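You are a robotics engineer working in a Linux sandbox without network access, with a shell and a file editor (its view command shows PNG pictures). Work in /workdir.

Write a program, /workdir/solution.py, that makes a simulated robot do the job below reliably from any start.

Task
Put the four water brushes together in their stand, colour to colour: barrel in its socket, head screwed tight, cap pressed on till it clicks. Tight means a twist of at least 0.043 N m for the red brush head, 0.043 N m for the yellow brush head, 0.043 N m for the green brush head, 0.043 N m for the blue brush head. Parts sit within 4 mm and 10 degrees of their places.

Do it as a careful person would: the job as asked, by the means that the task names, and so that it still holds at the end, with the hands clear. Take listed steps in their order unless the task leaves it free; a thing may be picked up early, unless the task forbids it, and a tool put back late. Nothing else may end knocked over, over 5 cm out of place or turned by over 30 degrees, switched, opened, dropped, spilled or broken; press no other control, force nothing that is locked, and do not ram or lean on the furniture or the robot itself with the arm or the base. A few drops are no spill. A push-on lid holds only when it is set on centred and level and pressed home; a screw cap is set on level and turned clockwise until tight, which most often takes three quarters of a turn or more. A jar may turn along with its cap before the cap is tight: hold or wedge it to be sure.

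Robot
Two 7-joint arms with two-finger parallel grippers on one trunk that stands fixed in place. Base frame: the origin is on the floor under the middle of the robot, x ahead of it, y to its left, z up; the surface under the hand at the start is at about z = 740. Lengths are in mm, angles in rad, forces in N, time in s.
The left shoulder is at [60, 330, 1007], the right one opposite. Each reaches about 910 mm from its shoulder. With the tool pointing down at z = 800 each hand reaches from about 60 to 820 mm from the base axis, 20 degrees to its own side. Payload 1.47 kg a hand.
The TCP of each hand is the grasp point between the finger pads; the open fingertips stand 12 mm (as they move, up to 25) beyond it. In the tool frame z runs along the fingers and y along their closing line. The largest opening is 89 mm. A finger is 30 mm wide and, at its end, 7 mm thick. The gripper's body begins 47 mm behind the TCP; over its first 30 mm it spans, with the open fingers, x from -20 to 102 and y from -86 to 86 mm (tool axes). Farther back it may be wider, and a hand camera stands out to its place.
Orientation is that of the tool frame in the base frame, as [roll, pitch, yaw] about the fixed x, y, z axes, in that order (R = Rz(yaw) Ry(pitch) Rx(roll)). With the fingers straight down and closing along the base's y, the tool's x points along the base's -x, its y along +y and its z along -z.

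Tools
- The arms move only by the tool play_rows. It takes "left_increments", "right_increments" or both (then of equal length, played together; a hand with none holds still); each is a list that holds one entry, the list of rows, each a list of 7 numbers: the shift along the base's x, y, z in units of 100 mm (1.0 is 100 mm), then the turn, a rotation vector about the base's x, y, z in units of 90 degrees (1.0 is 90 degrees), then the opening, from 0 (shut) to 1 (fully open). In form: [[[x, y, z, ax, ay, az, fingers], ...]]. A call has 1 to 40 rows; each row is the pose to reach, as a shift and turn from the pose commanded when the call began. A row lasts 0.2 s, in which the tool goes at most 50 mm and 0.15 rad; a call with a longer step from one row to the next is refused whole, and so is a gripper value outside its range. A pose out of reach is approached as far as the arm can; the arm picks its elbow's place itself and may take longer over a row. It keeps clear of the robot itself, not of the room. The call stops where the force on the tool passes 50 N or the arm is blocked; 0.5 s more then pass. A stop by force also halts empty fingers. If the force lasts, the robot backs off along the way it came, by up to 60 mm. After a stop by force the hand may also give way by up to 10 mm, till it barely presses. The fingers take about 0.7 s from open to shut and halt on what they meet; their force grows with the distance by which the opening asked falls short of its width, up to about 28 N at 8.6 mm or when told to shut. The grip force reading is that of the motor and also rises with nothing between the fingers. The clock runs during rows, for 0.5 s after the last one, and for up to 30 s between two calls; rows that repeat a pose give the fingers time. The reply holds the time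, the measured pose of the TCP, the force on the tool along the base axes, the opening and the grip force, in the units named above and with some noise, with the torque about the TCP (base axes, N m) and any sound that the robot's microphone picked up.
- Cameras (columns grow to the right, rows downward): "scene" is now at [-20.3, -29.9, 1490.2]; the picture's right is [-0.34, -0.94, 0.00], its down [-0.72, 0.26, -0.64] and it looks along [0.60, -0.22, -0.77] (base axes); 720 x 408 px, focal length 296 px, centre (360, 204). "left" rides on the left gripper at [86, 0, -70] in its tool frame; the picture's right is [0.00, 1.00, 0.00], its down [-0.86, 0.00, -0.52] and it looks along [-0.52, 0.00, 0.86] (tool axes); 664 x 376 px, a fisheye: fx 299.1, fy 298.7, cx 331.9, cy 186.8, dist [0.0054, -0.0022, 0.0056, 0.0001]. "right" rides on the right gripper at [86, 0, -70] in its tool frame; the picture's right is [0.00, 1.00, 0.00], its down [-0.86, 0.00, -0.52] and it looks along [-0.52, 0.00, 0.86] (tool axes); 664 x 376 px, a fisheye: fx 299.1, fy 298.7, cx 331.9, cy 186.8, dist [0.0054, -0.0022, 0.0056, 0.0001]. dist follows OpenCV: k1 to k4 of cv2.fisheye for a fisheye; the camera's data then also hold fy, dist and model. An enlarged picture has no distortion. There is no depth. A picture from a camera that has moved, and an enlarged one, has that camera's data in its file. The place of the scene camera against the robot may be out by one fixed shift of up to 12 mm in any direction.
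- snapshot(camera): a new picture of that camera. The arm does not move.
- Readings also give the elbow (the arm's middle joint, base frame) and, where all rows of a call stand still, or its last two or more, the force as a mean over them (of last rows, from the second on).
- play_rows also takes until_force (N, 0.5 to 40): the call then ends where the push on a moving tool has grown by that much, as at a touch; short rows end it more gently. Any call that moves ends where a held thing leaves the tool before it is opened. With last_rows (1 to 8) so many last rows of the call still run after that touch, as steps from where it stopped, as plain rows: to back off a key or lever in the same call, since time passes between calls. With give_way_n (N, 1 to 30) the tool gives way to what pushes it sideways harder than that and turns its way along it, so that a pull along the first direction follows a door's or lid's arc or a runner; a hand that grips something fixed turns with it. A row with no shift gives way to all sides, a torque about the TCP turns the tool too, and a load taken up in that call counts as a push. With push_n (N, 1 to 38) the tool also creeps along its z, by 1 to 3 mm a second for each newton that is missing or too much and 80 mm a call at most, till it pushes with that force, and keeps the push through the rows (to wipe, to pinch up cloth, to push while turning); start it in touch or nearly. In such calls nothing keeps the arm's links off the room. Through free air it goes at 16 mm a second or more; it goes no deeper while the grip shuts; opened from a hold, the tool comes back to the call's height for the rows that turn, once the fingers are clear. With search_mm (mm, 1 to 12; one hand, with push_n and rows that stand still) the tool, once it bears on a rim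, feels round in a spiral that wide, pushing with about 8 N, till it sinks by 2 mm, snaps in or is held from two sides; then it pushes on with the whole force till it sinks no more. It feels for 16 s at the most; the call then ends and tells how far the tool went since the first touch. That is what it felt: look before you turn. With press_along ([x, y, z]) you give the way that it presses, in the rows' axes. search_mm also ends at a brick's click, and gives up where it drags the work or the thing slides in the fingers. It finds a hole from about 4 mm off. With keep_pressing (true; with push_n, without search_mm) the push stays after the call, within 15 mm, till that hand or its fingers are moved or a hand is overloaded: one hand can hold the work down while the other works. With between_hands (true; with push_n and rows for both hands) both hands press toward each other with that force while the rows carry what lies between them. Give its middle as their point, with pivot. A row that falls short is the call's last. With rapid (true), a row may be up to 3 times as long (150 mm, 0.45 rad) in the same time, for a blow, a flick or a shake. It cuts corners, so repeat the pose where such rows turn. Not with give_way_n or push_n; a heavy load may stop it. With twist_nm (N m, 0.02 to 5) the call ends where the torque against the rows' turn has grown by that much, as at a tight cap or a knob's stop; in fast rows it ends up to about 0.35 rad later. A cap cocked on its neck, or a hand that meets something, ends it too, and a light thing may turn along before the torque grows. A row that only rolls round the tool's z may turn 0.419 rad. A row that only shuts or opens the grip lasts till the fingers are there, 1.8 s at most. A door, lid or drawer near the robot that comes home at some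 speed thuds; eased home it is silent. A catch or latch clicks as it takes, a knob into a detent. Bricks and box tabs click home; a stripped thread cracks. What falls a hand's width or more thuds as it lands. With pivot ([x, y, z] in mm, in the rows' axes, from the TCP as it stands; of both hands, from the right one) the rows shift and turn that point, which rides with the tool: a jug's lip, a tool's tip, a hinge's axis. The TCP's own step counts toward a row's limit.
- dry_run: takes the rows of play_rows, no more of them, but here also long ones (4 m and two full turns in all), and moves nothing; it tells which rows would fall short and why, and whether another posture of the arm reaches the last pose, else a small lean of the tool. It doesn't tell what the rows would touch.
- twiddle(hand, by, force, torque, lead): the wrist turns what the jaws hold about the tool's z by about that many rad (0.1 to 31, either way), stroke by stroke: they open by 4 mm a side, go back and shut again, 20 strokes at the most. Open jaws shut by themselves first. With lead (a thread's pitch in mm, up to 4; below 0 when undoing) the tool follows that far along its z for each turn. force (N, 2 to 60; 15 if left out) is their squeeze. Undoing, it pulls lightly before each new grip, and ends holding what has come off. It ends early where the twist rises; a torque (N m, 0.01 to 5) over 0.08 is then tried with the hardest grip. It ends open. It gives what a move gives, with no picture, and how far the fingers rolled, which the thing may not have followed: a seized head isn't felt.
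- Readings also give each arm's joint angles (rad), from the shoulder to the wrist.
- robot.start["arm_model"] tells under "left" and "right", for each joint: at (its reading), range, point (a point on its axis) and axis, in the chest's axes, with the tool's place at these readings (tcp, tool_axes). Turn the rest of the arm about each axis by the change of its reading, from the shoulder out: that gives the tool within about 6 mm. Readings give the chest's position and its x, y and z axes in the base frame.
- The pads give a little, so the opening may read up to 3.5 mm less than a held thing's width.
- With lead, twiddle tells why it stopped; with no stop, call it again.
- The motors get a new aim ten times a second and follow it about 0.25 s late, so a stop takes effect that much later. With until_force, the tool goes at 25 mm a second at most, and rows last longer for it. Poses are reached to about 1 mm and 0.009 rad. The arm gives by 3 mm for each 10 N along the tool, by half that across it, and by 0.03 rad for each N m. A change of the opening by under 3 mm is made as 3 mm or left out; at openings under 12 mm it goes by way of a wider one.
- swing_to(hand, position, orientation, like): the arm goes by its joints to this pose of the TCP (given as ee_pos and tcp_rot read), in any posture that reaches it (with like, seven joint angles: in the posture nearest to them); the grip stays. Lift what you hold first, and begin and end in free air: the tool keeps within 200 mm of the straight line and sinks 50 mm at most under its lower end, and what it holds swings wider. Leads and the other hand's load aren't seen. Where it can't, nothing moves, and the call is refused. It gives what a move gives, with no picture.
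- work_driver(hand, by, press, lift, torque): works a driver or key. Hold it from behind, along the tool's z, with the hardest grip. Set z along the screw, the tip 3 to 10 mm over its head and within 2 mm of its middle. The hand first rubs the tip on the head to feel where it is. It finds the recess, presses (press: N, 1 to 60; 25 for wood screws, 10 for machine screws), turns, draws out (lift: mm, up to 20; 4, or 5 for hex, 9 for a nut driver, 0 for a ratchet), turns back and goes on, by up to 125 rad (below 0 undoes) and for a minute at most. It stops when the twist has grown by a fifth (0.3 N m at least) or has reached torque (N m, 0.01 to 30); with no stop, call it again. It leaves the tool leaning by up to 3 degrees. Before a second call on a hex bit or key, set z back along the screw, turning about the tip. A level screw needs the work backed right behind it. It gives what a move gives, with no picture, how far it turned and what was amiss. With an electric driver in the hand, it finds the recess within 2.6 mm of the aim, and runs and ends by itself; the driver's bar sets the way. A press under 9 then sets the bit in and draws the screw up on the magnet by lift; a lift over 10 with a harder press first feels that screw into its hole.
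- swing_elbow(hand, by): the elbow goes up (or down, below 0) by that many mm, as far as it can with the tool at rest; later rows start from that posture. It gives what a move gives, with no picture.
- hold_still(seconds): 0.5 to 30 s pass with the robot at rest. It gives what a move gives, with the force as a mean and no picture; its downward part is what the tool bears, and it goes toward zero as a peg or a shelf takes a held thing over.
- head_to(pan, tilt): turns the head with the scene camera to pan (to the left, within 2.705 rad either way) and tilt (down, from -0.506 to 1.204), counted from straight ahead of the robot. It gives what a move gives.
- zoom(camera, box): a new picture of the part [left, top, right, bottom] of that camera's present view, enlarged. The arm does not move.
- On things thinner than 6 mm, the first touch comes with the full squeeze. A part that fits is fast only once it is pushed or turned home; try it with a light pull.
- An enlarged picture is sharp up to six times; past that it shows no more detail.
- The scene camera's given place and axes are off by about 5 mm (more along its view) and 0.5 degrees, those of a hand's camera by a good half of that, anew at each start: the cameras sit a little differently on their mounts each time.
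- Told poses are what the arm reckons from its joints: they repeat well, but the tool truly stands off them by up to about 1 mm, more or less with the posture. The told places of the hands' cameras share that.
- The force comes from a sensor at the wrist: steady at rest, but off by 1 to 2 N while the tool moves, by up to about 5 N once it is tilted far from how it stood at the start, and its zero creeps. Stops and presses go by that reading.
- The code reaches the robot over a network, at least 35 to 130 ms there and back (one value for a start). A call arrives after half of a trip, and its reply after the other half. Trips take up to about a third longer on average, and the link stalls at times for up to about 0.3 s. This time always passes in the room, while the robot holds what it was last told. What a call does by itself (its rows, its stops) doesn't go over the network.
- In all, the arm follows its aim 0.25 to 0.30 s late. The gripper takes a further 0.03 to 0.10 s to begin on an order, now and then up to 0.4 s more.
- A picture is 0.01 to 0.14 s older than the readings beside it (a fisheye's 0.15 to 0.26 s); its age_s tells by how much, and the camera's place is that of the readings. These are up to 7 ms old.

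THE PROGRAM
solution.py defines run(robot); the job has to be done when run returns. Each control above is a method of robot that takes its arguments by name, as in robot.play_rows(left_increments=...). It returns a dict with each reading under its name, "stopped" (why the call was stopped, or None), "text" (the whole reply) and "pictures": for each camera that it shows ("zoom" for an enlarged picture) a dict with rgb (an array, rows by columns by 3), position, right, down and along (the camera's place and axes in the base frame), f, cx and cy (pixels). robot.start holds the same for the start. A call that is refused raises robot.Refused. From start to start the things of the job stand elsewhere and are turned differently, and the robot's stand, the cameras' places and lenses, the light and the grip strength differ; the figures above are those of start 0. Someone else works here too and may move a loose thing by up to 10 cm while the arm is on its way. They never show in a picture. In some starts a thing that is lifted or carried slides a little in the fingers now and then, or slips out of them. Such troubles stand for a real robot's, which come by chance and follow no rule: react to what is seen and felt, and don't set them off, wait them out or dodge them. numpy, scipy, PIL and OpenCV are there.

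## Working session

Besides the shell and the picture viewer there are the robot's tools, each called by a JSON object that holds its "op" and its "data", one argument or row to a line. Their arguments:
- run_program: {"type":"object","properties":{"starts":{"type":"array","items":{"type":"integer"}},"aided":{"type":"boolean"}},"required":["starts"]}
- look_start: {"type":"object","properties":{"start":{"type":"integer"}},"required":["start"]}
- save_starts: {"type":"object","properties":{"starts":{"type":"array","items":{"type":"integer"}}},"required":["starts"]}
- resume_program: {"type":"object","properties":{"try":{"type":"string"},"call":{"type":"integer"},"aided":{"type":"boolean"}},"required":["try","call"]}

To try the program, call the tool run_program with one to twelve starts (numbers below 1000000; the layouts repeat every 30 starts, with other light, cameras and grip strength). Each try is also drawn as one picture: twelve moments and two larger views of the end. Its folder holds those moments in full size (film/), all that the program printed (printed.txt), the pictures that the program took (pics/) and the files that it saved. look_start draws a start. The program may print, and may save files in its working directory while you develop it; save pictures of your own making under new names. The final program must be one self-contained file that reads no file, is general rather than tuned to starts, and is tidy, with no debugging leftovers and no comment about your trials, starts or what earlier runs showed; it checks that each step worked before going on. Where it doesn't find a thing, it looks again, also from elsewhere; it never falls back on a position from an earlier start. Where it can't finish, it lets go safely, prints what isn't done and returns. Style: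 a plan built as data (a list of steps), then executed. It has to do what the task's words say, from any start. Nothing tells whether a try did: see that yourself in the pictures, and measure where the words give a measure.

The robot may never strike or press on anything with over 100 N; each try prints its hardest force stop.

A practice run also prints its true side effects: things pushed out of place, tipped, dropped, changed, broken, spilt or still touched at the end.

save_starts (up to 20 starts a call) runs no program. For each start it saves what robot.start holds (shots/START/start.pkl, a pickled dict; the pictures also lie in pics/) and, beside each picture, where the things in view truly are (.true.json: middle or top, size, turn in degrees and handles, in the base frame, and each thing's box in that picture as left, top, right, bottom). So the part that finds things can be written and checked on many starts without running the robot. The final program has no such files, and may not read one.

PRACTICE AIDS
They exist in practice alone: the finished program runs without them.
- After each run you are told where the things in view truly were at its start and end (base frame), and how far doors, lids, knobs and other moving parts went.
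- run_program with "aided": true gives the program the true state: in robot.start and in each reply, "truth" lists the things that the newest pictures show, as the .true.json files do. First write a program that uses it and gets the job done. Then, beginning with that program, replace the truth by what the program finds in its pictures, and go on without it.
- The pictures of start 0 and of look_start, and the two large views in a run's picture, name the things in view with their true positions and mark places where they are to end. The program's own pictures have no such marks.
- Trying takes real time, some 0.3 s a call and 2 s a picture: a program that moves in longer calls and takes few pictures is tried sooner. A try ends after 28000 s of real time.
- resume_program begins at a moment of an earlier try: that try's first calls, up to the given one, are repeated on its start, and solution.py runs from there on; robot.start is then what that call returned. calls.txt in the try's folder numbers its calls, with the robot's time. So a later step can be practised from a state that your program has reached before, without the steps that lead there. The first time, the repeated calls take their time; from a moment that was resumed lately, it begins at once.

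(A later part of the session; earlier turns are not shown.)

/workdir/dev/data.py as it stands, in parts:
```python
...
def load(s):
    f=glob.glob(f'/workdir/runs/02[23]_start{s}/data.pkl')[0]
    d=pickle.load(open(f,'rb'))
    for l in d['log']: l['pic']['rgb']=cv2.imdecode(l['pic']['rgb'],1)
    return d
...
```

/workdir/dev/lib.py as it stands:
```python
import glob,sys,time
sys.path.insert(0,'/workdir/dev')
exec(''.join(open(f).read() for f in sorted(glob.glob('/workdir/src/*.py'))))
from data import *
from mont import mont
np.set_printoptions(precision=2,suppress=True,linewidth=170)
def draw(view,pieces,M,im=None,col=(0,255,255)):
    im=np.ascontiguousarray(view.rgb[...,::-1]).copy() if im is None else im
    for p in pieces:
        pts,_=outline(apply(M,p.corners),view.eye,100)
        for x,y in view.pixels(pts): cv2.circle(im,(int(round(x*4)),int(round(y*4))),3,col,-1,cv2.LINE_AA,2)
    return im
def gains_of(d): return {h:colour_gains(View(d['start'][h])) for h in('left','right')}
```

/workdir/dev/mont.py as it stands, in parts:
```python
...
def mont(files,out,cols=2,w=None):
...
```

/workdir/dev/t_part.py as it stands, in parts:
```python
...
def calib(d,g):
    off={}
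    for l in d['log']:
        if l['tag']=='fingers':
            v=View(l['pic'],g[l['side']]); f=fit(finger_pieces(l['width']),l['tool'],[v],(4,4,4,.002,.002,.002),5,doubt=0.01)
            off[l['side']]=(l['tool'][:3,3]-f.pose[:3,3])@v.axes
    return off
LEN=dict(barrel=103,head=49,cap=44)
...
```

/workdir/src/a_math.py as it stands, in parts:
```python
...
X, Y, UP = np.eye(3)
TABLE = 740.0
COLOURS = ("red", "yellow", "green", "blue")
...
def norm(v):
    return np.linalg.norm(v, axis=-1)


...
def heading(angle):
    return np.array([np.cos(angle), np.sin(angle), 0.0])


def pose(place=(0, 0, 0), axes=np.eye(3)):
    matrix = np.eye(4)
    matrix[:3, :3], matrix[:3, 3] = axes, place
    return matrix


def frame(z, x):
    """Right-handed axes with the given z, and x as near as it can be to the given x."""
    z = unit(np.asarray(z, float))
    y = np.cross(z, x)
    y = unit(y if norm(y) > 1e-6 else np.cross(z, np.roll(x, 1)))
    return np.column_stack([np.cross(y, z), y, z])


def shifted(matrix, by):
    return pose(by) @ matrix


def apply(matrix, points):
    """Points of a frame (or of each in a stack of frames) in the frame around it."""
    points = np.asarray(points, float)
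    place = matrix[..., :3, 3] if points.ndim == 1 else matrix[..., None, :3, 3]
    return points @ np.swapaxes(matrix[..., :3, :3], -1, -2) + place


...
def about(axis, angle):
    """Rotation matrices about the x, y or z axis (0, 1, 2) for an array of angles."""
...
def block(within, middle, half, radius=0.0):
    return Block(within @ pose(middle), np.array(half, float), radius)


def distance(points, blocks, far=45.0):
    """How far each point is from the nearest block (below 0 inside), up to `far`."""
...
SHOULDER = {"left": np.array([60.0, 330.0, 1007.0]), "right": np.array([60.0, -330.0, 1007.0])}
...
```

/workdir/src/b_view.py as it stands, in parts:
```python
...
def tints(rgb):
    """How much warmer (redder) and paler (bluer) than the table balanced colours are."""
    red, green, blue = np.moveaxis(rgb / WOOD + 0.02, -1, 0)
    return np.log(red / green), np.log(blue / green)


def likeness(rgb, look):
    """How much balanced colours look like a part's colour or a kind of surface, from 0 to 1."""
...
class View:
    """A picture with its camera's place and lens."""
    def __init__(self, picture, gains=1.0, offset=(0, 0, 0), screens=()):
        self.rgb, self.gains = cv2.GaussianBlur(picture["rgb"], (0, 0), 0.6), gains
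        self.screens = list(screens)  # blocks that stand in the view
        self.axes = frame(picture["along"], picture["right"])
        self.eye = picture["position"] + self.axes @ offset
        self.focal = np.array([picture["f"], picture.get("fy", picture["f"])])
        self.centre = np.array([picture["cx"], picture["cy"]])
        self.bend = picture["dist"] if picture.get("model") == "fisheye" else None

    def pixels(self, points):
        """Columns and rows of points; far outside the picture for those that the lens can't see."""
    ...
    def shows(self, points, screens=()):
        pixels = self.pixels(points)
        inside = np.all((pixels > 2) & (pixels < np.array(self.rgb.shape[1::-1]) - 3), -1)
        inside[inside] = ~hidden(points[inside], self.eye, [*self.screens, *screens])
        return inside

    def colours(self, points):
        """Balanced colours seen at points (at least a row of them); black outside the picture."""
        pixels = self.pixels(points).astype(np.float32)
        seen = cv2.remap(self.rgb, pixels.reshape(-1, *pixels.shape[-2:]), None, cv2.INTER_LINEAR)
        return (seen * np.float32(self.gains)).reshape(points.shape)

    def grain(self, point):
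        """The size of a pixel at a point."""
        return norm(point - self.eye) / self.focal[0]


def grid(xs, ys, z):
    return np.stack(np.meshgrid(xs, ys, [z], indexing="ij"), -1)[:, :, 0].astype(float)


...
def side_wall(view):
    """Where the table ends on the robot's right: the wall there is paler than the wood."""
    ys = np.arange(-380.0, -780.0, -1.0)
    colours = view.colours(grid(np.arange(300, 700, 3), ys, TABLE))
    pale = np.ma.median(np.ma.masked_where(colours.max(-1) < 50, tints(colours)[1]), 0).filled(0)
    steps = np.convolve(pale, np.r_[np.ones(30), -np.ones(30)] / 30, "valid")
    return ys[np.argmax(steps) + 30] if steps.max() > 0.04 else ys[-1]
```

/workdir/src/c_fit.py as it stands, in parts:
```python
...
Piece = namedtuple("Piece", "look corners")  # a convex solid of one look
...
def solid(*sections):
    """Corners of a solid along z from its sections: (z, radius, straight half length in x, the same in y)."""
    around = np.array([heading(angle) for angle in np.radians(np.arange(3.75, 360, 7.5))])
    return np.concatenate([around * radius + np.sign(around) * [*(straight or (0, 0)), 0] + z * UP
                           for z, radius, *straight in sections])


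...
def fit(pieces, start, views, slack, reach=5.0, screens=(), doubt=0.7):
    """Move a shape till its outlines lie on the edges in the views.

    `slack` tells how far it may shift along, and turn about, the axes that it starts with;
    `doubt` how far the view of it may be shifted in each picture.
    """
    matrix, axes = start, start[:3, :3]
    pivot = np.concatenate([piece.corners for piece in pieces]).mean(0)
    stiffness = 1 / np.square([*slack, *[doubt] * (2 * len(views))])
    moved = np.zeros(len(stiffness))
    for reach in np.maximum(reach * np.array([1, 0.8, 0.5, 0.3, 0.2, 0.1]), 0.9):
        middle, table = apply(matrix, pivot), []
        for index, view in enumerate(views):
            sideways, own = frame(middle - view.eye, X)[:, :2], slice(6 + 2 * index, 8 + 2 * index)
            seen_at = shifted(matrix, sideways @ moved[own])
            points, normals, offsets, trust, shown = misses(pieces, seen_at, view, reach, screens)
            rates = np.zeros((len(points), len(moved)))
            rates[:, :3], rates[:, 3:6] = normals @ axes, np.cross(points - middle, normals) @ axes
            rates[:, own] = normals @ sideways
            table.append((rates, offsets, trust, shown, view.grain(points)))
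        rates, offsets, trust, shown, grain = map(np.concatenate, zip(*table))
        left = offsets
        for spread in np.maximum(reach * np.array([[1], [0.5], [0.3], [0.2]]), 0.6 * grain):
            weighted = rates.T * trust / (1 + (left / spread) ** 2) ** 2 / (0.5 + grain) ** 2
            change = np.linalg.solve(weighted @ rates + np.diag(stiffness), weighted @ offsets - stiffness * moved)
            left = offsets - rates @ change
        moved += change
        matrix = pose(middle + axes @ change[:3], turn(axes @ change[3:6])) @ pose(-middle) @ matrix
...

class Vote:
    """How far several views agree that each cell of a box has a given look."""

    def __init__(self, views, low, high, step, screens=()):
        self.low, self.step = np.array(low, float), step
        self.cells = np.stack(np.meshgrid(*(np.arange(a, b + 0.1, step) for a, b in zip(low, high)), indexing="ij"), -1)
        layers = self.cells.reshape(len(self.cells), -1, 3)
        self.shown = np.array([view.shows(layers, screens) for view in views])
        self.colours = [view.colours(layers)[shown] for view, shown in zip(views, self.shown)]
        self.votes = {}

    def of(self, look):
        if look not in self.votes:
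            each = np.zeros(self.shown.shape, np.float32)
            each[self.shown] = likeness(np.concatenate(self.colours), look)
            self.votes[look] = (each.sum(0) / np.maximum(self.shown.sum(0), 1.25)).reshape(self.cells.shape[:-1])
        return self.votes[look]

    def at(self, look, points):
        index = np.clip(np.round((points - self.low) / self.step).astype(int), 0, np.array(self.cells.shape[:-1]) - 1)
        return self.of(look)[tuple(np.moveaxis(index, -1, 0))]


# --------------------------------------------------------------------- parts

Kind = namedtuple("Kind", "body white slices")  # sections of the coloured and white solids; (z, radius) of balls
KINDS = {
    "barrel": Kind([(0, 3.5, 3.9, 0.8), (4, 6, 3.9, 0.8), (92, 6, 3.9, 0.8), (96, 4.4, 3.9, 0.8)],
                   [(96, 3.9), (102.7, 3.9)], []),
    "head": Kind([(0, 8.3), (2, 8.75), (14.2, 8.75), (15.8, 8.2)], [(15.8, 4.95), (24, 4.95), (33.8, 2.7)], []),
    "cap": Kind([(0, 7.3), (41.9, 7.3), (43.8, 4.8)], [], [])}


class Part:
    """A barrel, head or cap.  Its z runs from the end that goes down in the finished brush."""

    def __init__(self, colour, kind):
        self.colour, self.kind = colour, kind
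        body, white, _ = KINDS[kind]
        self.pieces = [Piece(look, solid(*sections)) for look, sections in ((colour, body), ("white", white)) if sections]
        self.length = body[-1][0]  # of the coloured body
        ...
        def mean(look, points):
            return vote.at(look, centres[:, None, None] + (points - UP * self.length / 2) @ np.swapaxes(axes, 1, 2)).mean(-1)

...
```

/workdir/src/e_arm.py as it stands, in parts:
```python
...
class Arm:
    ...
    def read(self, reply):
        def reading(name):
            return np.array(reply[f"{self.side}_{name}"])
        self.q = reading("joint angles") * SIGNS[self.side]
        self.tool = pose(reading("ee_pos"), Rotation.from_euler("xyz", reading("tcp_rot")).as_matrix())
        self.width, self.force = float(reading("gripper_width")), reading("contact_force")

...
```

View /workdir/pics/m1.png

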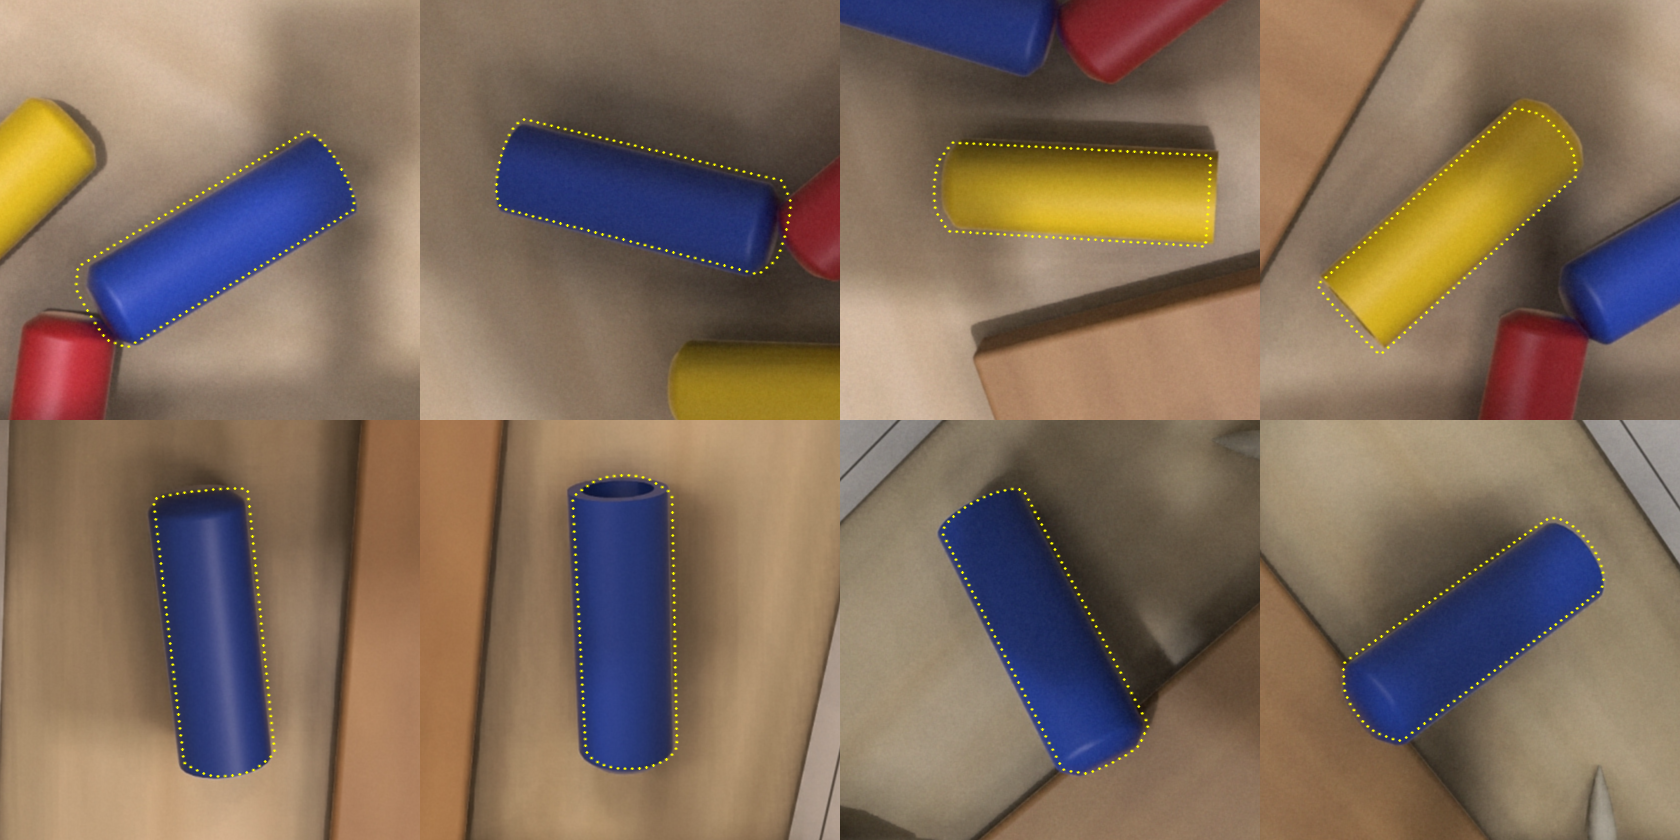

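```bash
cd /workdir; python3 - <<'EOF'
p='src/c_fit.py'; s=open(p).read()
# common edge bias as a further unknown
s=s.replace('''    `doubt` how far the view of it may be shifted in each picture.
''','''    `doubt` how far the view of it may be shifted in each picture.  All edges may also lie a little in or out.
''')
s=s.replace("stiffness = 1 / np.square([*slack, *[doubt] * (2 * len(views))])","stiffness = 1 / np.square([*slack, *[doubt] * (2 * len(views)), 0.1])")
s=s.replace('''            rates[:, own] = normals @ sideways
            table.append((rates, offsets, trust, shown, view.grain(points)))''','''            rates[:, own], rates[:, -1] = normals @ sideways, 1
            table.append((rates, offsets - moved[-1], trust, shown, view.grain(points)))''')
a=s.index('class Vote:')
s=s[:a]+'''class Vote:
    """How far several views agree that each cell of a box has a given look."""

    def __init__(self, views, low, high, step, screens=()):
        self.low, self.step = np.array(low, float), step
        self.cells = np.stack(np.meshgrid(*(np.arange(a, b + 0.1, step) for a, b in zip(low, high)), indexing="ij"), -1)
        sheet = self.cells.reshape(len(self.cells), -1, 3)
        shown = np.array([view.shows(sheet, screens) for view in views])
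        self.colours = np.concatenate([view.colours(sheet)[mask] for view, mask in zip(views, shown)])
        self.shown = shown.reshape((-1,) + self.cells.shape[:-1])
        self.votes = {}

    def each(self, look):
        votes = np.zeros(self.shown.shape, np.float32)
        votes[self.shown] = likeness(self.colours, look)
        return votes

    def of(self, look):
        if look not in self.votes:
            self.votes[look] = self.each(look).sum(0) / np.maximum(self.shown.sum(0), 1.25)
        return self.votes[look]

    def ranked(self, centres, axes, probes, least):
        """Unlike poses, the best first, at which the probes (look, weight, points) meet their looks."""
        centres = centres[::1 + len(centres) // 4000]
        score = np.zeros((len(centres), len(axes)))
        shape = np.array(self.cells.shape[:-1])
        base = np.round((centres - self.low) / self.step).astype(int)
        for look, weight, points in probes:
            votes = self.of(look)
            for point in points:
                index = base[:, None] + np.round(axes @ point / self.step).astype(int)
                score += votes.flat[np.ravel_multi_index(np.moveaxis(index, -1, 0), shape, "clip")] * weight / len(points)
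        score -= 0.15 * np.abs(axes[:, 2, 2]) * (np.ptp(axes[:, 2, 2]) > 0)
        while score.size and score.max() > least:
            centre, way = np.unravel_index(np.argmax(score), score.shape)
            yield pose(centres[centre], axes[way])
            alike = np.sum(axes * axes[way], (1, 2)) > 2.4
            score[np.ix_(norm(centres - centres[centre]) < 12, alike)] = -np.inf
'''
open(p,'w').write(s)
EOF
cat > src/d_bench.py <<'EOF'


# --------------------------------------------------------------------- parts

# Sections of the coloured and the white solid; rods (from, to, radius) that cover it; its base's height when seated.
Kind = namedtuple("Kind", "body white rods seat")
KINDS = {
    "barrel": Kind([(0, 3.5, 3.9, 0.8), (4, 6, 3.9, 0.8), (92, 6, 3.9, 0.8), (96, 4.4, 3.9, 0.8)],
                   [(96, 3.9), (102.7, 3.9)], [(0, 96, 10), (96, 103, 4.3)], TABLE + 8),
    "head": Kind([(0, 8.3), (2, 8.75), (14.2, 8.75), (15.8, 8.2)],
                 [(15.8, 4.95), (24, 4.95), (33.8, 2.7)], [(0, 16, 8.7), (16, 30, 5), (30, 49, 2.7)], TABLE + 104),
    "cap": Kind([(0, 7.3), (41.9, 7.3), (43.8, 4.8)], [], [(0, 44, 7.5)], TABLE + 119)}
LYING = np.array([frame(way, np.cross(way, UP)) for rise in np.radians([0, 20, -20, 45, -45, 85, -85])
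                  for angle in np.linspace(0, 2 * np.pi, int(35 * np.cos(rise) ** 3) + 1, endpoint=False)
                  for way in [heading(angle) * np.cos(rise) + UP * np.sin(rise)]])


class Part:
    """A barrel, head or cap.  Its z runs from the end that goes down in the finished brush."""

    def __init__(self, colour, kind):
        self.colour, self.kind = colour, kind
        body, white, self.rods, self.seat = KINDS[kind]
        self.pieces = [Piece(look, solid(*sections)) for look, sections in ((colour, body), ("white", white)) if sections]
        self.length, self.radius = self.rods[0][1:]  # of the coloured body
        self.pose = None  # None while its place isn't known
        self.mounted = False

    def __str__(self):
        return f"{self.colour} {self.kind}"

    def middle(self):
        return apply(self.pose, UP * self.length / 2)

    def blocks(self, matrix=None):
        return [block(self.pose if matrix is None else matrix, UP * (low + high) / 2,
                      UP * max(0, (high - low) / 2 - 0.5 * radius), radius) for low, high, radius in self.rods]

    def balls(self, matrix):
        return np.array([(*apply(matrix, UP * z), radius) for low, high, radius in self.rods
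                         for z in np.linspace(low + radius / 2, high - radius / 2, 1 + int((high - low) / radius))])

    def reversed(self, matrix):
        return matrix @ pose(UP * self.length, about(0, np.pi))

    def search(self, views, vote, screens):
        """Fits of the part, the best first, wherever it could fill the cells of its colour."""
        half = self.length / 2
        probes = [(self.colour, 1, [4.5 * side + UP * z for side in (X, Y, -X, -Y) for z in np.linspace(3 - half, half - 3, 4)]),
                  (self.colour, -0.5, np.outer([-half - 9, -half - 5, half + 5, half + 9], UP))]
        probes += [("white", 0.4, np.outer(np.linspace(half + 3, corners[-1, 2] - half - 3, 3), UP))
                   for _, corners in self.pieces[1:]]
        centres = vote.cells[vote.of(self.colour) > 0.6]
        centres = centres[distance(centres, screens) > 2] if len(centres) else centres
        fits = []
        for guess in itertools.islice(vote.ranked(centres, LYING, probes, 0.45), 3):
            for start in (guess @ pose(-UP * half), self.reversed(guess @ pose(-UP * half))):
                fits.append(fit(self.pieces, start, views, (6, 6, 6, 0.3, 0.3, 0.01), 5.0, screens))
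        return sorted(fits, key=lambda found: -found.agreement * found.seen ** 0.3)


# --------------------------------------------------------------------- bench

STAND_TOP, BOARD_TOP = TABLE + 40, TABLE + 8
SOCKETS = {colour: np.array([along, 6.2, 0]) for colour, along in zip(COLOURS, (-84, -28, 28, 84))}
DOTS = [Piece(colour, solid((0, 8.4)) + socket - 26 * Y) for colour, socket in SOCKETS.items()]
LEVEL = (8, 8, 3, 0.003, 0.003, 0.1)  # slack for things that stand flat
AREA = np.array([200.0, -700.0]), np.array([1000.0, 400.0])  # the part of the table that is mapped


def rim(half, inset):
    """Points round a rectangle, a little inside it."""
    a, b = np.array(half) - inset
    return ([(x, y, 0) for x in np.linspace(-a, a, 8) for y in (-b, b)]
            + [(x, y, 0) for x in (-a, a) for y in np.linspace(-b, b, 5)[1:-1]])


def yaws(low, high, step):
    return about(2, np.radians(np.arange(low, high, step)))


class Bench:
    """What stands on the table and round it."""

    def __init__(self, wall):
        self.wall, here = wall, np.eye(4)
        self.table = block(here, [700, wall + 700, TABLE - 300], [620, 700, 300])
        self.room = [block(here, [400, wall - 500, 1000], [1500, 500, 1000]), block(here, [-80, 0, 900], [0, 0, 650], 70),
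                     *(block(here, [x, y, 700], [0, 0, 170], 62) for x, y, _ in SHOULDER.values())]
        self.boards = []
        self.clutter = [block(here, [600, 0, TABLE], [400, 900, 180]), block(here, [1050, 0, TABLE], [200, 900, 300])]
        self.stand = None  # the pose of the middle of its top
        self.bare = np.zeros((0, 3))  # places with free table all round
        self.parts = {(colour, kind): Part(colour, kind) for kind in KINDS for colour in COLOURS}

    def supports(self):
        return [self.table, *self.boards, *self.stand_blocks()]

    def stand_blocks(self):
        return [] if self.stand is None else [block(self.stand, -20 * UP, [115, 36, 20])]

    def part_blocks(self, *without):
        return [one for part in self.parts.values() if part.pose is not None and part not in without for one in part.blocks()]

    def blocks(self, *without):
        return self.room + self.clutter + self.supports() + self.part_blocks(*without)

    def seat(self, part):
        """The part's pose in the finished brush."""
        return self.stand @ pose(SOCKETS[part.colour] + UP * (part.seat - STAND_TOP))

    def move_stand(self, stand):
        for part in self.parts.values():
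            if part.mounted:
                part.pose = stand @ np.linalg.inv(self.stand) @ part.pose
        self.stand = stand

    def settled(self, part, matrix):
        """A measured pose, raised or lowered a little so that the part rests on what is under it."""
        rings = part.pieces[0].corners.reshape(-1, 48, 3)
        skin = np.concatenate([np.linspace(rings[:-1], rings[1:], 20).reshape(-1, 3), [UP * part.rods[-1][1]]])
        gap = distance(apply(matrix, skin), self.supports()).min()
        return shifted(matrix, -UP * gap) if abs(gap) < 5 else matrix

    # Mapping from pictures taken high above the table

    def layer(self, views, height, step, screens=()):
        return Vote(views, [*AREA[0], height], [*AREA[1], height], step, screens)

    def find_stand(self, views):
        vote = self.layer(views, STAND_TOP, 3.0)
        first = DOTS[0].corners.mean(0)
        probes = [(look, 0.25, corners[::12] * 0.4 + corners.mean(0) * 0.6 - first) for look, corners in DOTS]
        probes += [("white", 0.5, np.array(rim((115, 36), 6)) - first)]
        for guess in itertools.islice(vote.ranked(vote.cells[vote.of(DOTS[0].look) > 0.3], yaws(0, 360, 1.5), probes, 0.8), 3):
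            found = fit(DOTS, guess @ pose(-first), views, LEVEL)
            if found.agreement > 0.4:
                self.move_stand(shifted(found.pose, UP * (STAND_TOP - found.pose[2, 3])))
                return True
        return False

    def find_board(self, views, vote, half):
        probes = [("board", 1, rim(half, 7)), ("board", -1, rim(half, -7)), ("board", 0.3, rim(half, 20))]
        for guess in vote.ranked(vote.cells[vote.of("board") > 0.5], yaws(0, 180, 2), probes, 0.5):
            shape = [Piece("board", solid((-4, 0.5, *half), (0, 0.5, *half)))]
            found = fit(shape, guess, views, LEVEL, 8.0, self.stand_blocks()).pose
            return shifted(found, UP * (BOARD_TOP - found[2, 3]))
        return None

    def find_boards(self, views):
        """The barrels' board with its two rails, and the long board with its row of pegs."""
        vote = self.layer(views, BOARD_TOP, 4.0, self.stand_blocks())
        railed, pegged = self.find_board(views, vote, (110, 65)), self.find_board(views, vote, (195, 35))
        self.boards = []
        if railed is not None:
            self.boards += [block(railed, -4 * UP, [110, 65, 4])] + [block(railed, [0, y, 0], [96, 4, 9]) for y in (-26, 26)]
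        if pegged is not None:
            self.boards += [block(pegged, -4 * UP, [195, 35, 4])]
        self.pegged=pegged

    def find_cards(self, vote):
        """The two instruction cards lean back from a foot edge that faces the robot."""
        across = np.linspace(-200, 200, 21)
        probes = [("white", 1, [(x, y, 0) for x in (2, 6, 14) for y in across]),
                  ("table", 1, [(x, y, 0) for x in (-4, -10) for y in across]),
                  ("table", 0.2, [(12, y, 0) for y in (-228, -216, 216, 228)])]
        feet = vote.cells[(vote.of("white") > 0.4) & (np.roll(vote.of("table"), 3, 0) > 0.4)]
        cards = []
        for foot in itertools.islice(vote.ranked(feet, yaws(-10, 10, 0.5), probes, 0.7), 60):
            if all(abs(foot[1, 3] - other[1, 3]) > 400 for other in cards):
                cards.append(foot)
        self.feet=cards
        return [block(foot @ pose(axes=about(1, np.radians(35))), [60, 0, 165], [61, 215, 170]) for foot in cards]

    def find_parts(self, views):
        loose = [part for part in self.parts.values() if not part.mounted and part.pose is None]
        screens = self.stand_blocks() + self.part_blocks(*loose)
        vote = Vote(views, [*AREA[0], TABLE + 4], [*AREA[1], TABLE + 52], 4.0, screens)
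        for part in sorted(loose, key=lambda part: -part.length):
            fits = part.search(views, vote, self.stand_blocks() + self.cards + self.part_blocks())
            part.fits=fits
            if fits and fits[0].agreement > 0.4:
                part.pose = self.settled(part, fits[0].pose)

    def map(self, views):
        self.find_stand(views)
        self.find_boards(views)
        floor = self.layer(views, TABLE, 2.0, self.stand_blocks())
        self.clutter = self.cards = self.find_cards(floor)
        self.find_parts(views)
        self.floor=floor
EOF
cat > dev/t_surv.py <<'EOF'
from t_part import *
ims=[]
def plan_view(b,V):
    P=grid(np.arange(200,1000,1.5),np.arange(-700,400,1.5),748)
    C=np.array([np.where(v.shows(P)[...,None],v.colours(P),np.nan) for v in V])
    import warnings; warnings.simplefilter('ignore')
    im=np.nan_to_num(np.nanmedian(C,0))[::-1,::-1,::-1].clip(0,255).astype(np.uint8).copy()
    px=lambda p:np.c_[(400-p[:,1])/1.5-1,(1000-p[:,0])/1.5-1]
    for bl in b.boards+b.stand_blocks()+b.part_blocks()+[c for c in b.clutter if c.pose[2,2]>.99]:
        pts=apply(bl.pose,np.array(list(itertools.product(*[(-h-bl.radius,h+bl.radius) for h in bl.half]))))
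        cv2.polylines(im,[cv2.convexHull(np.round(px(pts)).astype(np.int32))],True,(255,255,0),1)
    for f in b.feet: cv2.polylines(im,[np.round(px(apply(f,np.array([[0,-210,0],[0,210,0.]])))).astype(np.int32)],False,(255,0,255),1)
    return im
if __name__=='__main__':
  for s in [int(a) for a in sys.argv[1:]] or STARTS:
    d=load(s); g=gains_of(d); off=calib(d,g); T=d['truth']
    V=[]
    for l in d['log']:
        if l['tag']=='survey':
            scr=[block(l['tool'],[0,y*(44.4+5),-8],[16,5,22],1.5) for y in(1,-1)]+[block(l['tool'],[0,y*70,-45],[18,28,25],2) for y in(1,-1)]
            V.append(View(l['pic'],g[l['side']],off[l['side']],scr))
    b=Bench(side_wall(View(d['start']['right'],g['right']))); t=time.time(); b.map(V)
    print(s,'t %.1f'%(time.time()-t),'stand',b.stand[:2,3]-T['brush stand']['centre'][:2],round(np.degrees(np.arctan2(b.stand[1,0],b.stand[0,0]))-T['brush stand']['yaw'],1),
      'boards',[(x.pose[:2,3]-T[n]['centre'][:2]) for x,n in zip((b.boards[0],b.boards[3]),('barrel board','peg board'))],'cards',[f[:2,3] for f in b.feet],T.get('water brush leaflet',{}).get('centre'))
    for (c,k),p in b.parts.items():
        tt=T[f'{c} brush {k}']
        if p.pose is None: print('   ',p,'NOT FOUND',[round(f.agreement,2) for f in p.fits]); continue
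        e=apply(p.pose,UP*LEN[k]/2)-tt['centre']; dt=np.degrees(np.arccos(p.pose[2,2]))-tt['tilt']
        if norm(e)>2.5 or p.fits[0].agreement<.7 or (abs(dt)>5 and k!='cap'): print('   ',p,e,round(dt),[round(f.agreement,2) for f in p.fits])
    ims.append(plan_view(b,V))
  mont(ims[:4],'/workdir/pics/m1.png',2)
EOF
cd dev; python3 t_surv.py
```

```text
0 t 7.6 stand [0.85 0.21] 0.2 boards [array([1.66, 1.26]), array([0.41, 2.03])] cards [array([ 790., -236.]), array([776., 322.])] [881.0, -241.0, 873.0]
    red head NOT FOUND [np.float64(0.35), np.float64(0.35), np.float64(0.25), np.float64(0.21), np.float64(0.15), np.float64(0.15)]
    yellow head [1.38 1.58 0.41] -1 [np.float64(0.66), np.float64(0.43), np.float64(0.29), np.float64(0.33), np.float64(0.28), np.float64(0.19)]
    green head [0.69 2.02 1.48] -3 [np.float64(0.66), np.float64(0.65), np.float64(0.29), np.float64(0.29), np.float64(0.25), np.float64(0.23)]
    blue head [1.49 0.81 0.81] -3 [np.float64(0.68), np.float64(0.42), np.float64(0.39), np.float64(0.32), np.float64(0.29), np.float64(0.3)]
    red cap [1.37 1.89 0.99] 2 [np.float64(0.85), np.float64(0.85), np.float64(0.85), np.float64(0.83), np.float64(0.83), np.float64(0.83)]
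    green cap [ 1.59  2.93 -0.91] 0 [np.float64(0.82), np.float64(0.82), np.float64(0.81), np.float64(0.81), np.float64(0.76), np.float64(0.7)]
4 t 7.5 stand [1.53 1.23] 0.0 boards [array([1.89, 2.39]), array([1.91, 1.66])] cards [array([ 782., -226.]), array([776., 280.])] [873.0, -227.0, 873.0]
    red barrel [ 1.2   2.65 -0.04] 0 [np.float64(0.81), np.float64(0.81), np.float64(0.81), np.float64(0.74), np.float64(0.73), np.float64(0.71)]
    green barrel [-0.06  2.56  0.15] 0 [np.float64(0.84), np.float64(0.84), np.float64(0.84), np.float64(0.77), np.float64(0.76), np.float64(0.74)]
    blue barrel [0.78 2.47 0.01] 0 [np.float64(0.88), np.float64(0.88), np.float64(0.88), np.float64(0.8), np.float64(0.8), np.float64(0.79)]
    red head [0.5  1.96 2.17] -7 [np.float64(0.63), np.float64(0.39), np.float64(0.26), np.float64(0.28), np.float64(0.26), np.float64(0.08)]
    yellow head [0.56 3.23 2.69] -5 [np.float64(0.77), np.float64(0.76), np.float64(0.54), np.float64(0.43), np.float64(0.42), np.float64(0.33)]
    green head [0.31 2.67 0.57] -7 [np.float64(0.75), np.float64(0.37), np.float64(0.23), np.float64(0.23), np.float64(0.13), np.float64(0.13)]
    blue head [0.68 2.09 1.93] -6 [np.float64(0.67), np.float64(0.34), np.float64(0.27), np.float64(0.27), np.float64(0.11), np.float64(0.11)]
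    yellow cap [ 2.24  1.94 -0.15] 2 [np.float64(0.85), np.float64(0.85), np.float64(0.84), np.float64(0.84), np.float64(0.84), np.float64(0.79)]
    blue cap [ 1.91  1.72 -0.67] 0 [np.float64(0.91), np.float64(0.91), np.float64(0.9), np.float64(0.9), np.float64(0.94), np.float64(0.15)]
8 t 7.9 stand [-0.59 -0.5 ] 0.1 boards [array([-1.39,  0.38]), array([0.95, 0.86])] cards [array([876., 326.]), array([ 882., -208.])] [977.0, -207.0, 873.0]
    red barrel [-2.22  0.37 -0.86] 1 [np.float64(0.65), np.float64(0.65), np.float64(0.65), np.float64(0.61), np.float64(0.61), np.float64(0.61)]
    yellow barrel [-1.76  0.2  -0.05] 0 [np.float64(0.65), np.float64(0.65), np.float64(0.64), np.float64(0.61), np.float64(0.61), np.float64(0.6)]
    red head [-1.64 -0.21 -0.57] 4 [np.float64(0.55), np.float64(0.3), np.float64(0.18), np.float64(0.18), np.float64(0.16), np.float64(0.16)]
    yellow head [-0.36 -1.15  1.81] -8 [np.float64(0.62), np.float64(0.43), np.float64(0.37), np.float64(0.37), np.float64(0.33), np.float64(0.33)]
    green head [ 0.39 -0.41  0.73] -3 [np.float64(0.51), np.float64(0.34), np.float64(0.28), np.float64(0.28), np.float64(0.15), np.float64(0.15)]
    blue head [2.58 0.28 1.7 ] -7 [np.float64(0.61), np.float64(0.61), np.float64(0.42), np.float64(0.38), np.float64(0.35), np.float64(0.32)]
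    red cap [-1.08 -0.45 -1.16] 6 [np.float64(0.65), np.float64(0.65), np.float64(0.64), np.float64(0.64), np.float64(0.53), np.float64(0.5)]
9 t 7.9 stand [-0.56  1.15] 0.6 boards [array([1.56, 0.11]), array([-0.83,  1.39])] cards [array([824., 400.]), array([ 822., -132.])] [915.0, -136.0, 873.0]
    red head [-0.52  0.36  3.07] -9 [np.float64(0.76), np.float64(0.39), np.float64(0.34), np.float64(0.34), np.float64(0.22), np.float64(0.22)]
12 t 8.3 stand [ 1.42 -0.12] 0.1 boards [array([1.86, 0.72]), array([0.74, 1.01])] cards [array([826., 328.]), array([ 828., -244.])] [919.0, -237.0, 873.0]
    red barrel [ 0.09 -0.75 -0.25] 0 [np.float64(0.6), np.float64(0.6), np.float64(0.6), np.float64(0.56), np.float64(0.56), np.float64(0.56)]
    green barrel [ 1.41 -0.43  0.29] 1 [np.float64(0.7), np.float64(0.69), np.float64(0.69), np.float64(0.65), np.float64(0.65), np.float64(0.64)]
    yellow head [ 1.62 -2.69  1.26] -12 [np.float64(0.56), np.float64(0.56), np.float64(0.56), np.float64(0.38), np.float64(0.37), np.float64(0.37)]
    blue head [0.38 0.58 2.45] -11 [np.float64(0.66), np.float64(0.52), np.float64(0.37), np.float64(0.2), np.float64(0.19), np.float64(0.16)]
16 t 8.8 stand [-0.71 -0.47] 0.4 boards [array([-1.08,  1.89]), array([-0.49,  1.07])] cards [array([ 774., -278.]), array([774., 280.])] [869.0, -267.0, 873.0]
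    red barrel [-1.32  3.07  0.06] 1 [np.float64(0.73), np.float64(0.73), np.float64(0.71), np.float64(0.66), np.float64(0.66), np.float64(0.64)]
    green barrel [-1.35  2.18  0.25] 1 [np.float64(0.82), np.float64(0.81), np.float64(0.8), np.float64(0.74), np.float64(0.74), np.float64(0.72)]
    red head [0.85 1.1  2.57] -4 [np.float64(0.77), np.float64(0.5), np.float64(0.47), np.float64(0.42), np.float64(0.34), np.float64(0.31)]
    yellow head [-0.52 -0.1  -0.1 ] -3 [np.float64(0.61), np.float64(0.59), np.float64(0.59), np.float64(0.37), np.float64(0.37), np.float64(0.38)]
    green head [-1.29  0.07  1.27] -4 [np.float64(0.63), np.float64(0.42), np.float64(0.31), np.float64(0.29), np.float64(0.28), np.float64(0.11)]
    red cap [-2.1   2.2   0.87] -2 [np.float64(0.77), np.float64(0.77), np.float64(0.75), np.float64(0.75), np.float64(0.72), np.float64(0.68)]
18 t 8.1 stand [1.1  0.96] -0.1 boards [array([0.5 , 1.16]), array([0.41, 1.04])] cards [array([ 784., -288.]), array([778., 276.])] [876.0, -284.0, 873.0]
    yellow barrel [-0.33  0.71 -0.69] -1 [np.float64(0.68), np.float64(0.66), np.float64(0.63), np.float64(0.6), np.float64(0.26), np.float64(0.24)]
    green head [-0.2  -0.32  0.6 ] -7 [np.float64(0.74), np.float64(0.42), np.float64(0.27), np.float64(0.27), np.float64(0.22), np.float64(0.22)]
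    blue head [0.19 0.88 0.78] -3 [np.float64(0.66), np.float64(0.39), np.float64(0.38), np.float64(0.34), np.float64(0.28), np.float64(0.23)]
    blue cap [-0.34  0.35 -4.03] -7 [np.float64(0.93), np.float64(0.93), np.float64(0.91), np.float64(0.91), np.float64(0.87), np.float64(0.83)]
20 t 8.3 stand [0.71 0.94] 0.3 boards [array([1.22, 0.7 ]), array([0.64, 1.37])] cards [array([ 780., -164.]), array([774., 382.])] [872.0, -158.0, 873.0]
    red head [1.89 1.45 1.36] -5 [np.float64(0.67), np.float64(0.66), np.float64(0.66), np.float64(0.42), np.float64(0.41), np.float64(0.41)]
    yellow head [1.28 1.33 2.24] -4 [np.float64(0.7), np.float64(0.69), np.float64(0.47), np.float64(0.36), np.float64(0.35), np.float64(0.3)]
    blue head [0.25 3.28 1.77] -11 [np.float64(0.66), np.float64(0.43), np.float64(0.27), np.float64(0.27), np.float64(0.2), np.float64(0.2)]
26 t 8.6 stand [1.16 0.84] 0.3 boards [array([ 1.12, -0.28]), array([0.35, 0.89])] cards [array([ 780., -230.]), array([774., 374.])] [873.0, -224.0, 873.0]
    yellow head [-0.32  0.4   0.62] -7 [np.float64(0.79), np.float64(0.41), np.float64(0.26), np.float64(0.26), np.float64(0.14), np.float64(0.14)]
```

View /workdir/pics/m1.png

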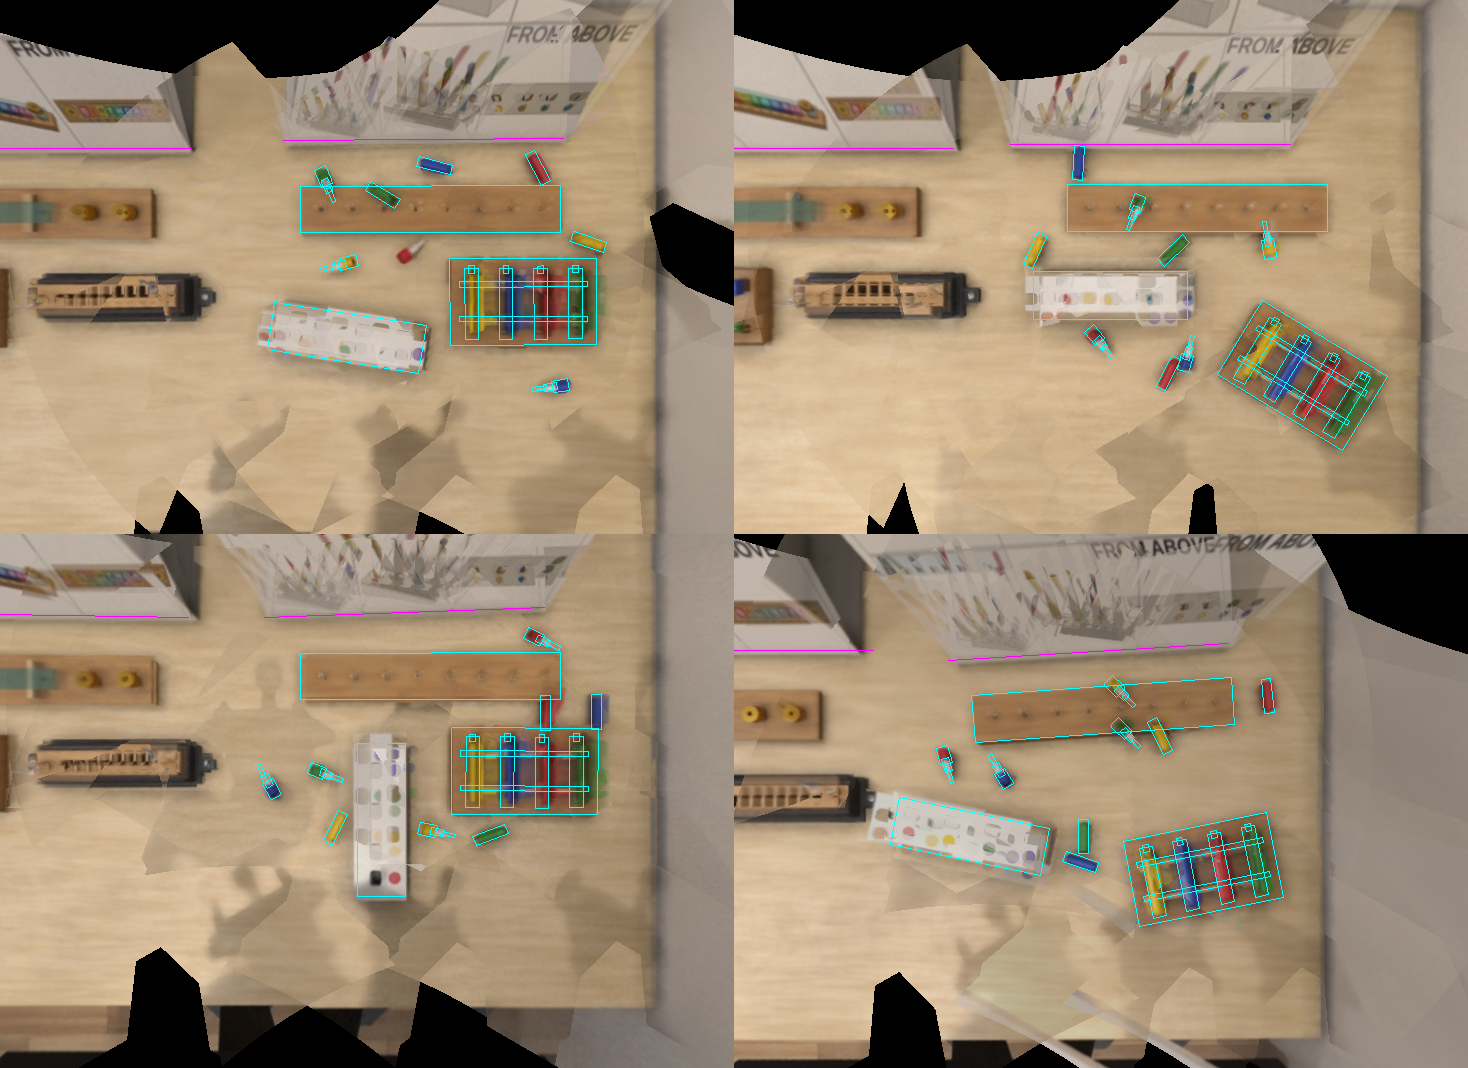

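```bash
cd /workdir; sed -i 's/self.centre = np.array(\[picture\["cx"\], picture\["cy"\]\])/self.centre = np.array([picture["cx"], picture["cy"]]) - 0.5/' src/b_view.py; cd dev; cat > t_s2.py <<'EOF'
from t_surv import *
E=[];ims=[]
for s in STARTS:
    d=load(s); g=gains_of(d); off=calib(d,g); T=d['truth']
    V=[]
    for l in d['log']:
        if l['tag']=='survey':
            scr=[block(l['tool'],[0,y*(44.4+5),-8],[16,5,22],1.5) for y in(1,-1)]+[block(l['tool'],[0,y*70,-45],[18,28,25],2) for y in(1,-1)]
            V.append(View(l['pic'],g[l['side']],off[l['side']],scr))
    b=Bench(-600); b.map(V)
    e=[apply(p.pose,UP*LEN[k]/2)-T[f'{c} brush {k}']['centre'] for (c,k),p in b.parts.items() if p.pose is not None]
    print(s,len(e),np.mean(e,0),np.std(e,0)); E+=e
    P=apply(b.pegged,grid(np.arange(-200,200,.5),np.arange(-15,15,.5),10))
    C=np.array([np.where(v.shows(P)&(v.grain(P)<1.6),tints(v.colours(P))[1]-tints(v.colours(P))[0],np.nan) for v in V])
    m=np.nan_to_num(np.nanmean(C,0)); m=cv2.GaussianBlur(m,(0,0),4)
    pk=np.argwhere((m==cv2.dilate(m,np.ones((41,41))))&(m>np.median(m)+.1))
    print('    ',[(float(x*.5-200),float(y*.5-15)) for x,y in pk])
    if s==0:
        p=b.parts['red','head']; print([(round(f.agreement,2),f.pose[:3,2],f.pose[:3,3]) for f in p.fits])
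        for v in V:
            x,y=v.pixels(np.array(T['red brush head']['centre'])).astype(int)
            if 0<y<376:
                v2=View.__new__(View); v2.__dict__=dict(v.__dict__); v2.rgb=cv2.resize(v.rgb,None,fx=5,fy=5); v2.focal=v.focal*5; v2.centre=v.centre*5+2
                ims.append(draw(v2,p.pieces,p.fits[0].pose)[max(0,y*5-150):y*5+150,max(0,x*5-150):x*5+150])
print(np.mean(E,0),np.std(E,0)); mont(ims,'/workdir/pics/m1.png',5)
EOF
python3 t_s2.py 2>&1 | grep -v Warn
```

```text
0 11 [0.37 1.05 0.19] [0.83 0.56 0.79]
     [(-200.0, -15.0), (-200.0, 0.5), (-164.0, 0.5), (-117.5, 3.0), (-70.5, 0.5), (-23.5, 0.5), (23.5, -0.5), (59.0, -15.0), (117.5, -0.5), (164.5, -1.0), (199.5, 9.5)]
[(np.float64(0.35), array([-0.26,  0.95,  0.16]), array([487.32, -40.59, 775.26])), (np.float64(0.35), array([-0.26,  0.95,  0.16]), array([487.32, -40.59, 775.26])), (np.float64(0.3), array([ 0.25, -0.93,  0.28]), array([484.38, -29.58, 770.53])), (np.float64(0.3), array([ 0.25, -0.93,  0.28]), array([484.38, -29.58, 770.53])), (np.float64(0.24), array([0.96, 0.18, 0.2 ]), array([481.27, -37.83, 772.86])), (np.float64(0.2), array([-0.99, -0.15,  0.08]), array([497.1 , -37.67, 775.15]))]
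4 12 [0.57 1.62 0.34] [0.79 0.4  0.82]
     [(-200.0, -15.0), (-200.0, 1.0), (-163.0, 2.0), (-116.5, 1.0), (-70.5, 1.0), (-23.0, 1.0), (24.5, 0.5), (94.0, 4.0), (117.5, 0.0), (164.5, 0.5), (197.5, 4.0)]
8 12 [-1.48 -0.25  0.3 ] [1.74 0.5  0.9 ]
     [(-200.0, -15.0), (-200.0, 6.5), (-164.5, 4.0), (-118.0, 4.0), (-72.0, 2.5), (-24.5, 0.5), (22.5, 0.0), (69.0, 1.0), (116.5, -0.5), (164.0, -1.5), (199.5, -3.5)]
9 12 [0.02 0.55 0.22] [0.59 0.45 0.98]
     [(-200.0, -5.5), (-200.0, 14.5), (-164.0, 0.5), (-117.5, -0.5), (-70.5, -0.5), (-36.5, -15.0), (-23.0, -0.5), (23.5, -0.5), (70.5, -0.5), (117.5, -0.5), (164.5, -0.5), (199.5, -15.0), (199.5, 14.5)]
12 12 [ 0.35 -0.54  0.61] [0.53 0.81 0.94]
     [(-200.0, -15.0), (-200.0, -0.5), (-159.0, 7.5), (-117.5, 0.5), (-70.5, 0.5), (-24.5, -0.5), (22.5, -0.5), (69.5, -0.5), (117.0, -0.5), (164.5, -0.5), (199.5, 3.0)]
16 12 [-1.31  0.67  0.46] [0.91 0.9  0.95]
     [(-200.0, -1.5), (-163.0, 2.5), (-117.0, 1.5), (-72.0, 1.5), (-49.0, 14.5), (-24.0, 1.5), (23.5, 0.0), (65.5, -15.0), (116.0, 1.0), (163.5, 0.5), (196.0, 14.5)]
18 12 [ 0.02 -0.4  -0.28] [0.64 0.67 1.32]
     [(-200.0, -15.0), (-200.0, 0.5), (-200.0, 14.5), (-163.5, 1.5), (-117.0, 0.5), (-71.0, 0.0), (-23.5, 0.5), (24.0, 0.0), (71.0, -0.5), (117.5, 0.5), (164.5, 0.5), (197.0, -1.0)]
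20 12 [0.05 0.52 0.59] [0.79 0.88 0.87]
     [(-200.0, -15.0), (-200.0, 14.5), (-166.0, 1.5), (-119.0, 1.0), (-71.5, 0.5), (-24.5, 0.5), (22.5, 0.5), (70.0, 1.0), (116.5, 0.5), (163.5, 1.0), (199.5, 10.0)]
26 12 [ 0.09 -0.18  0.07] [0.67 0.42 0.69]
     [(-200.0, -15.0), (-200.0, 0.0), (-200.0, 14.5), (-165.0, 1.5), (-155.0, 14.5), (-92.0, 3.0), (-23.0, -0.5), (23.0, 0.0), (70.5, 0.5), (117.0, 1.0), (164.0, 1.5), (199.5, 14.5)]
[-0.15  0.33  0.28] [1.13 0.95 0.97]
```

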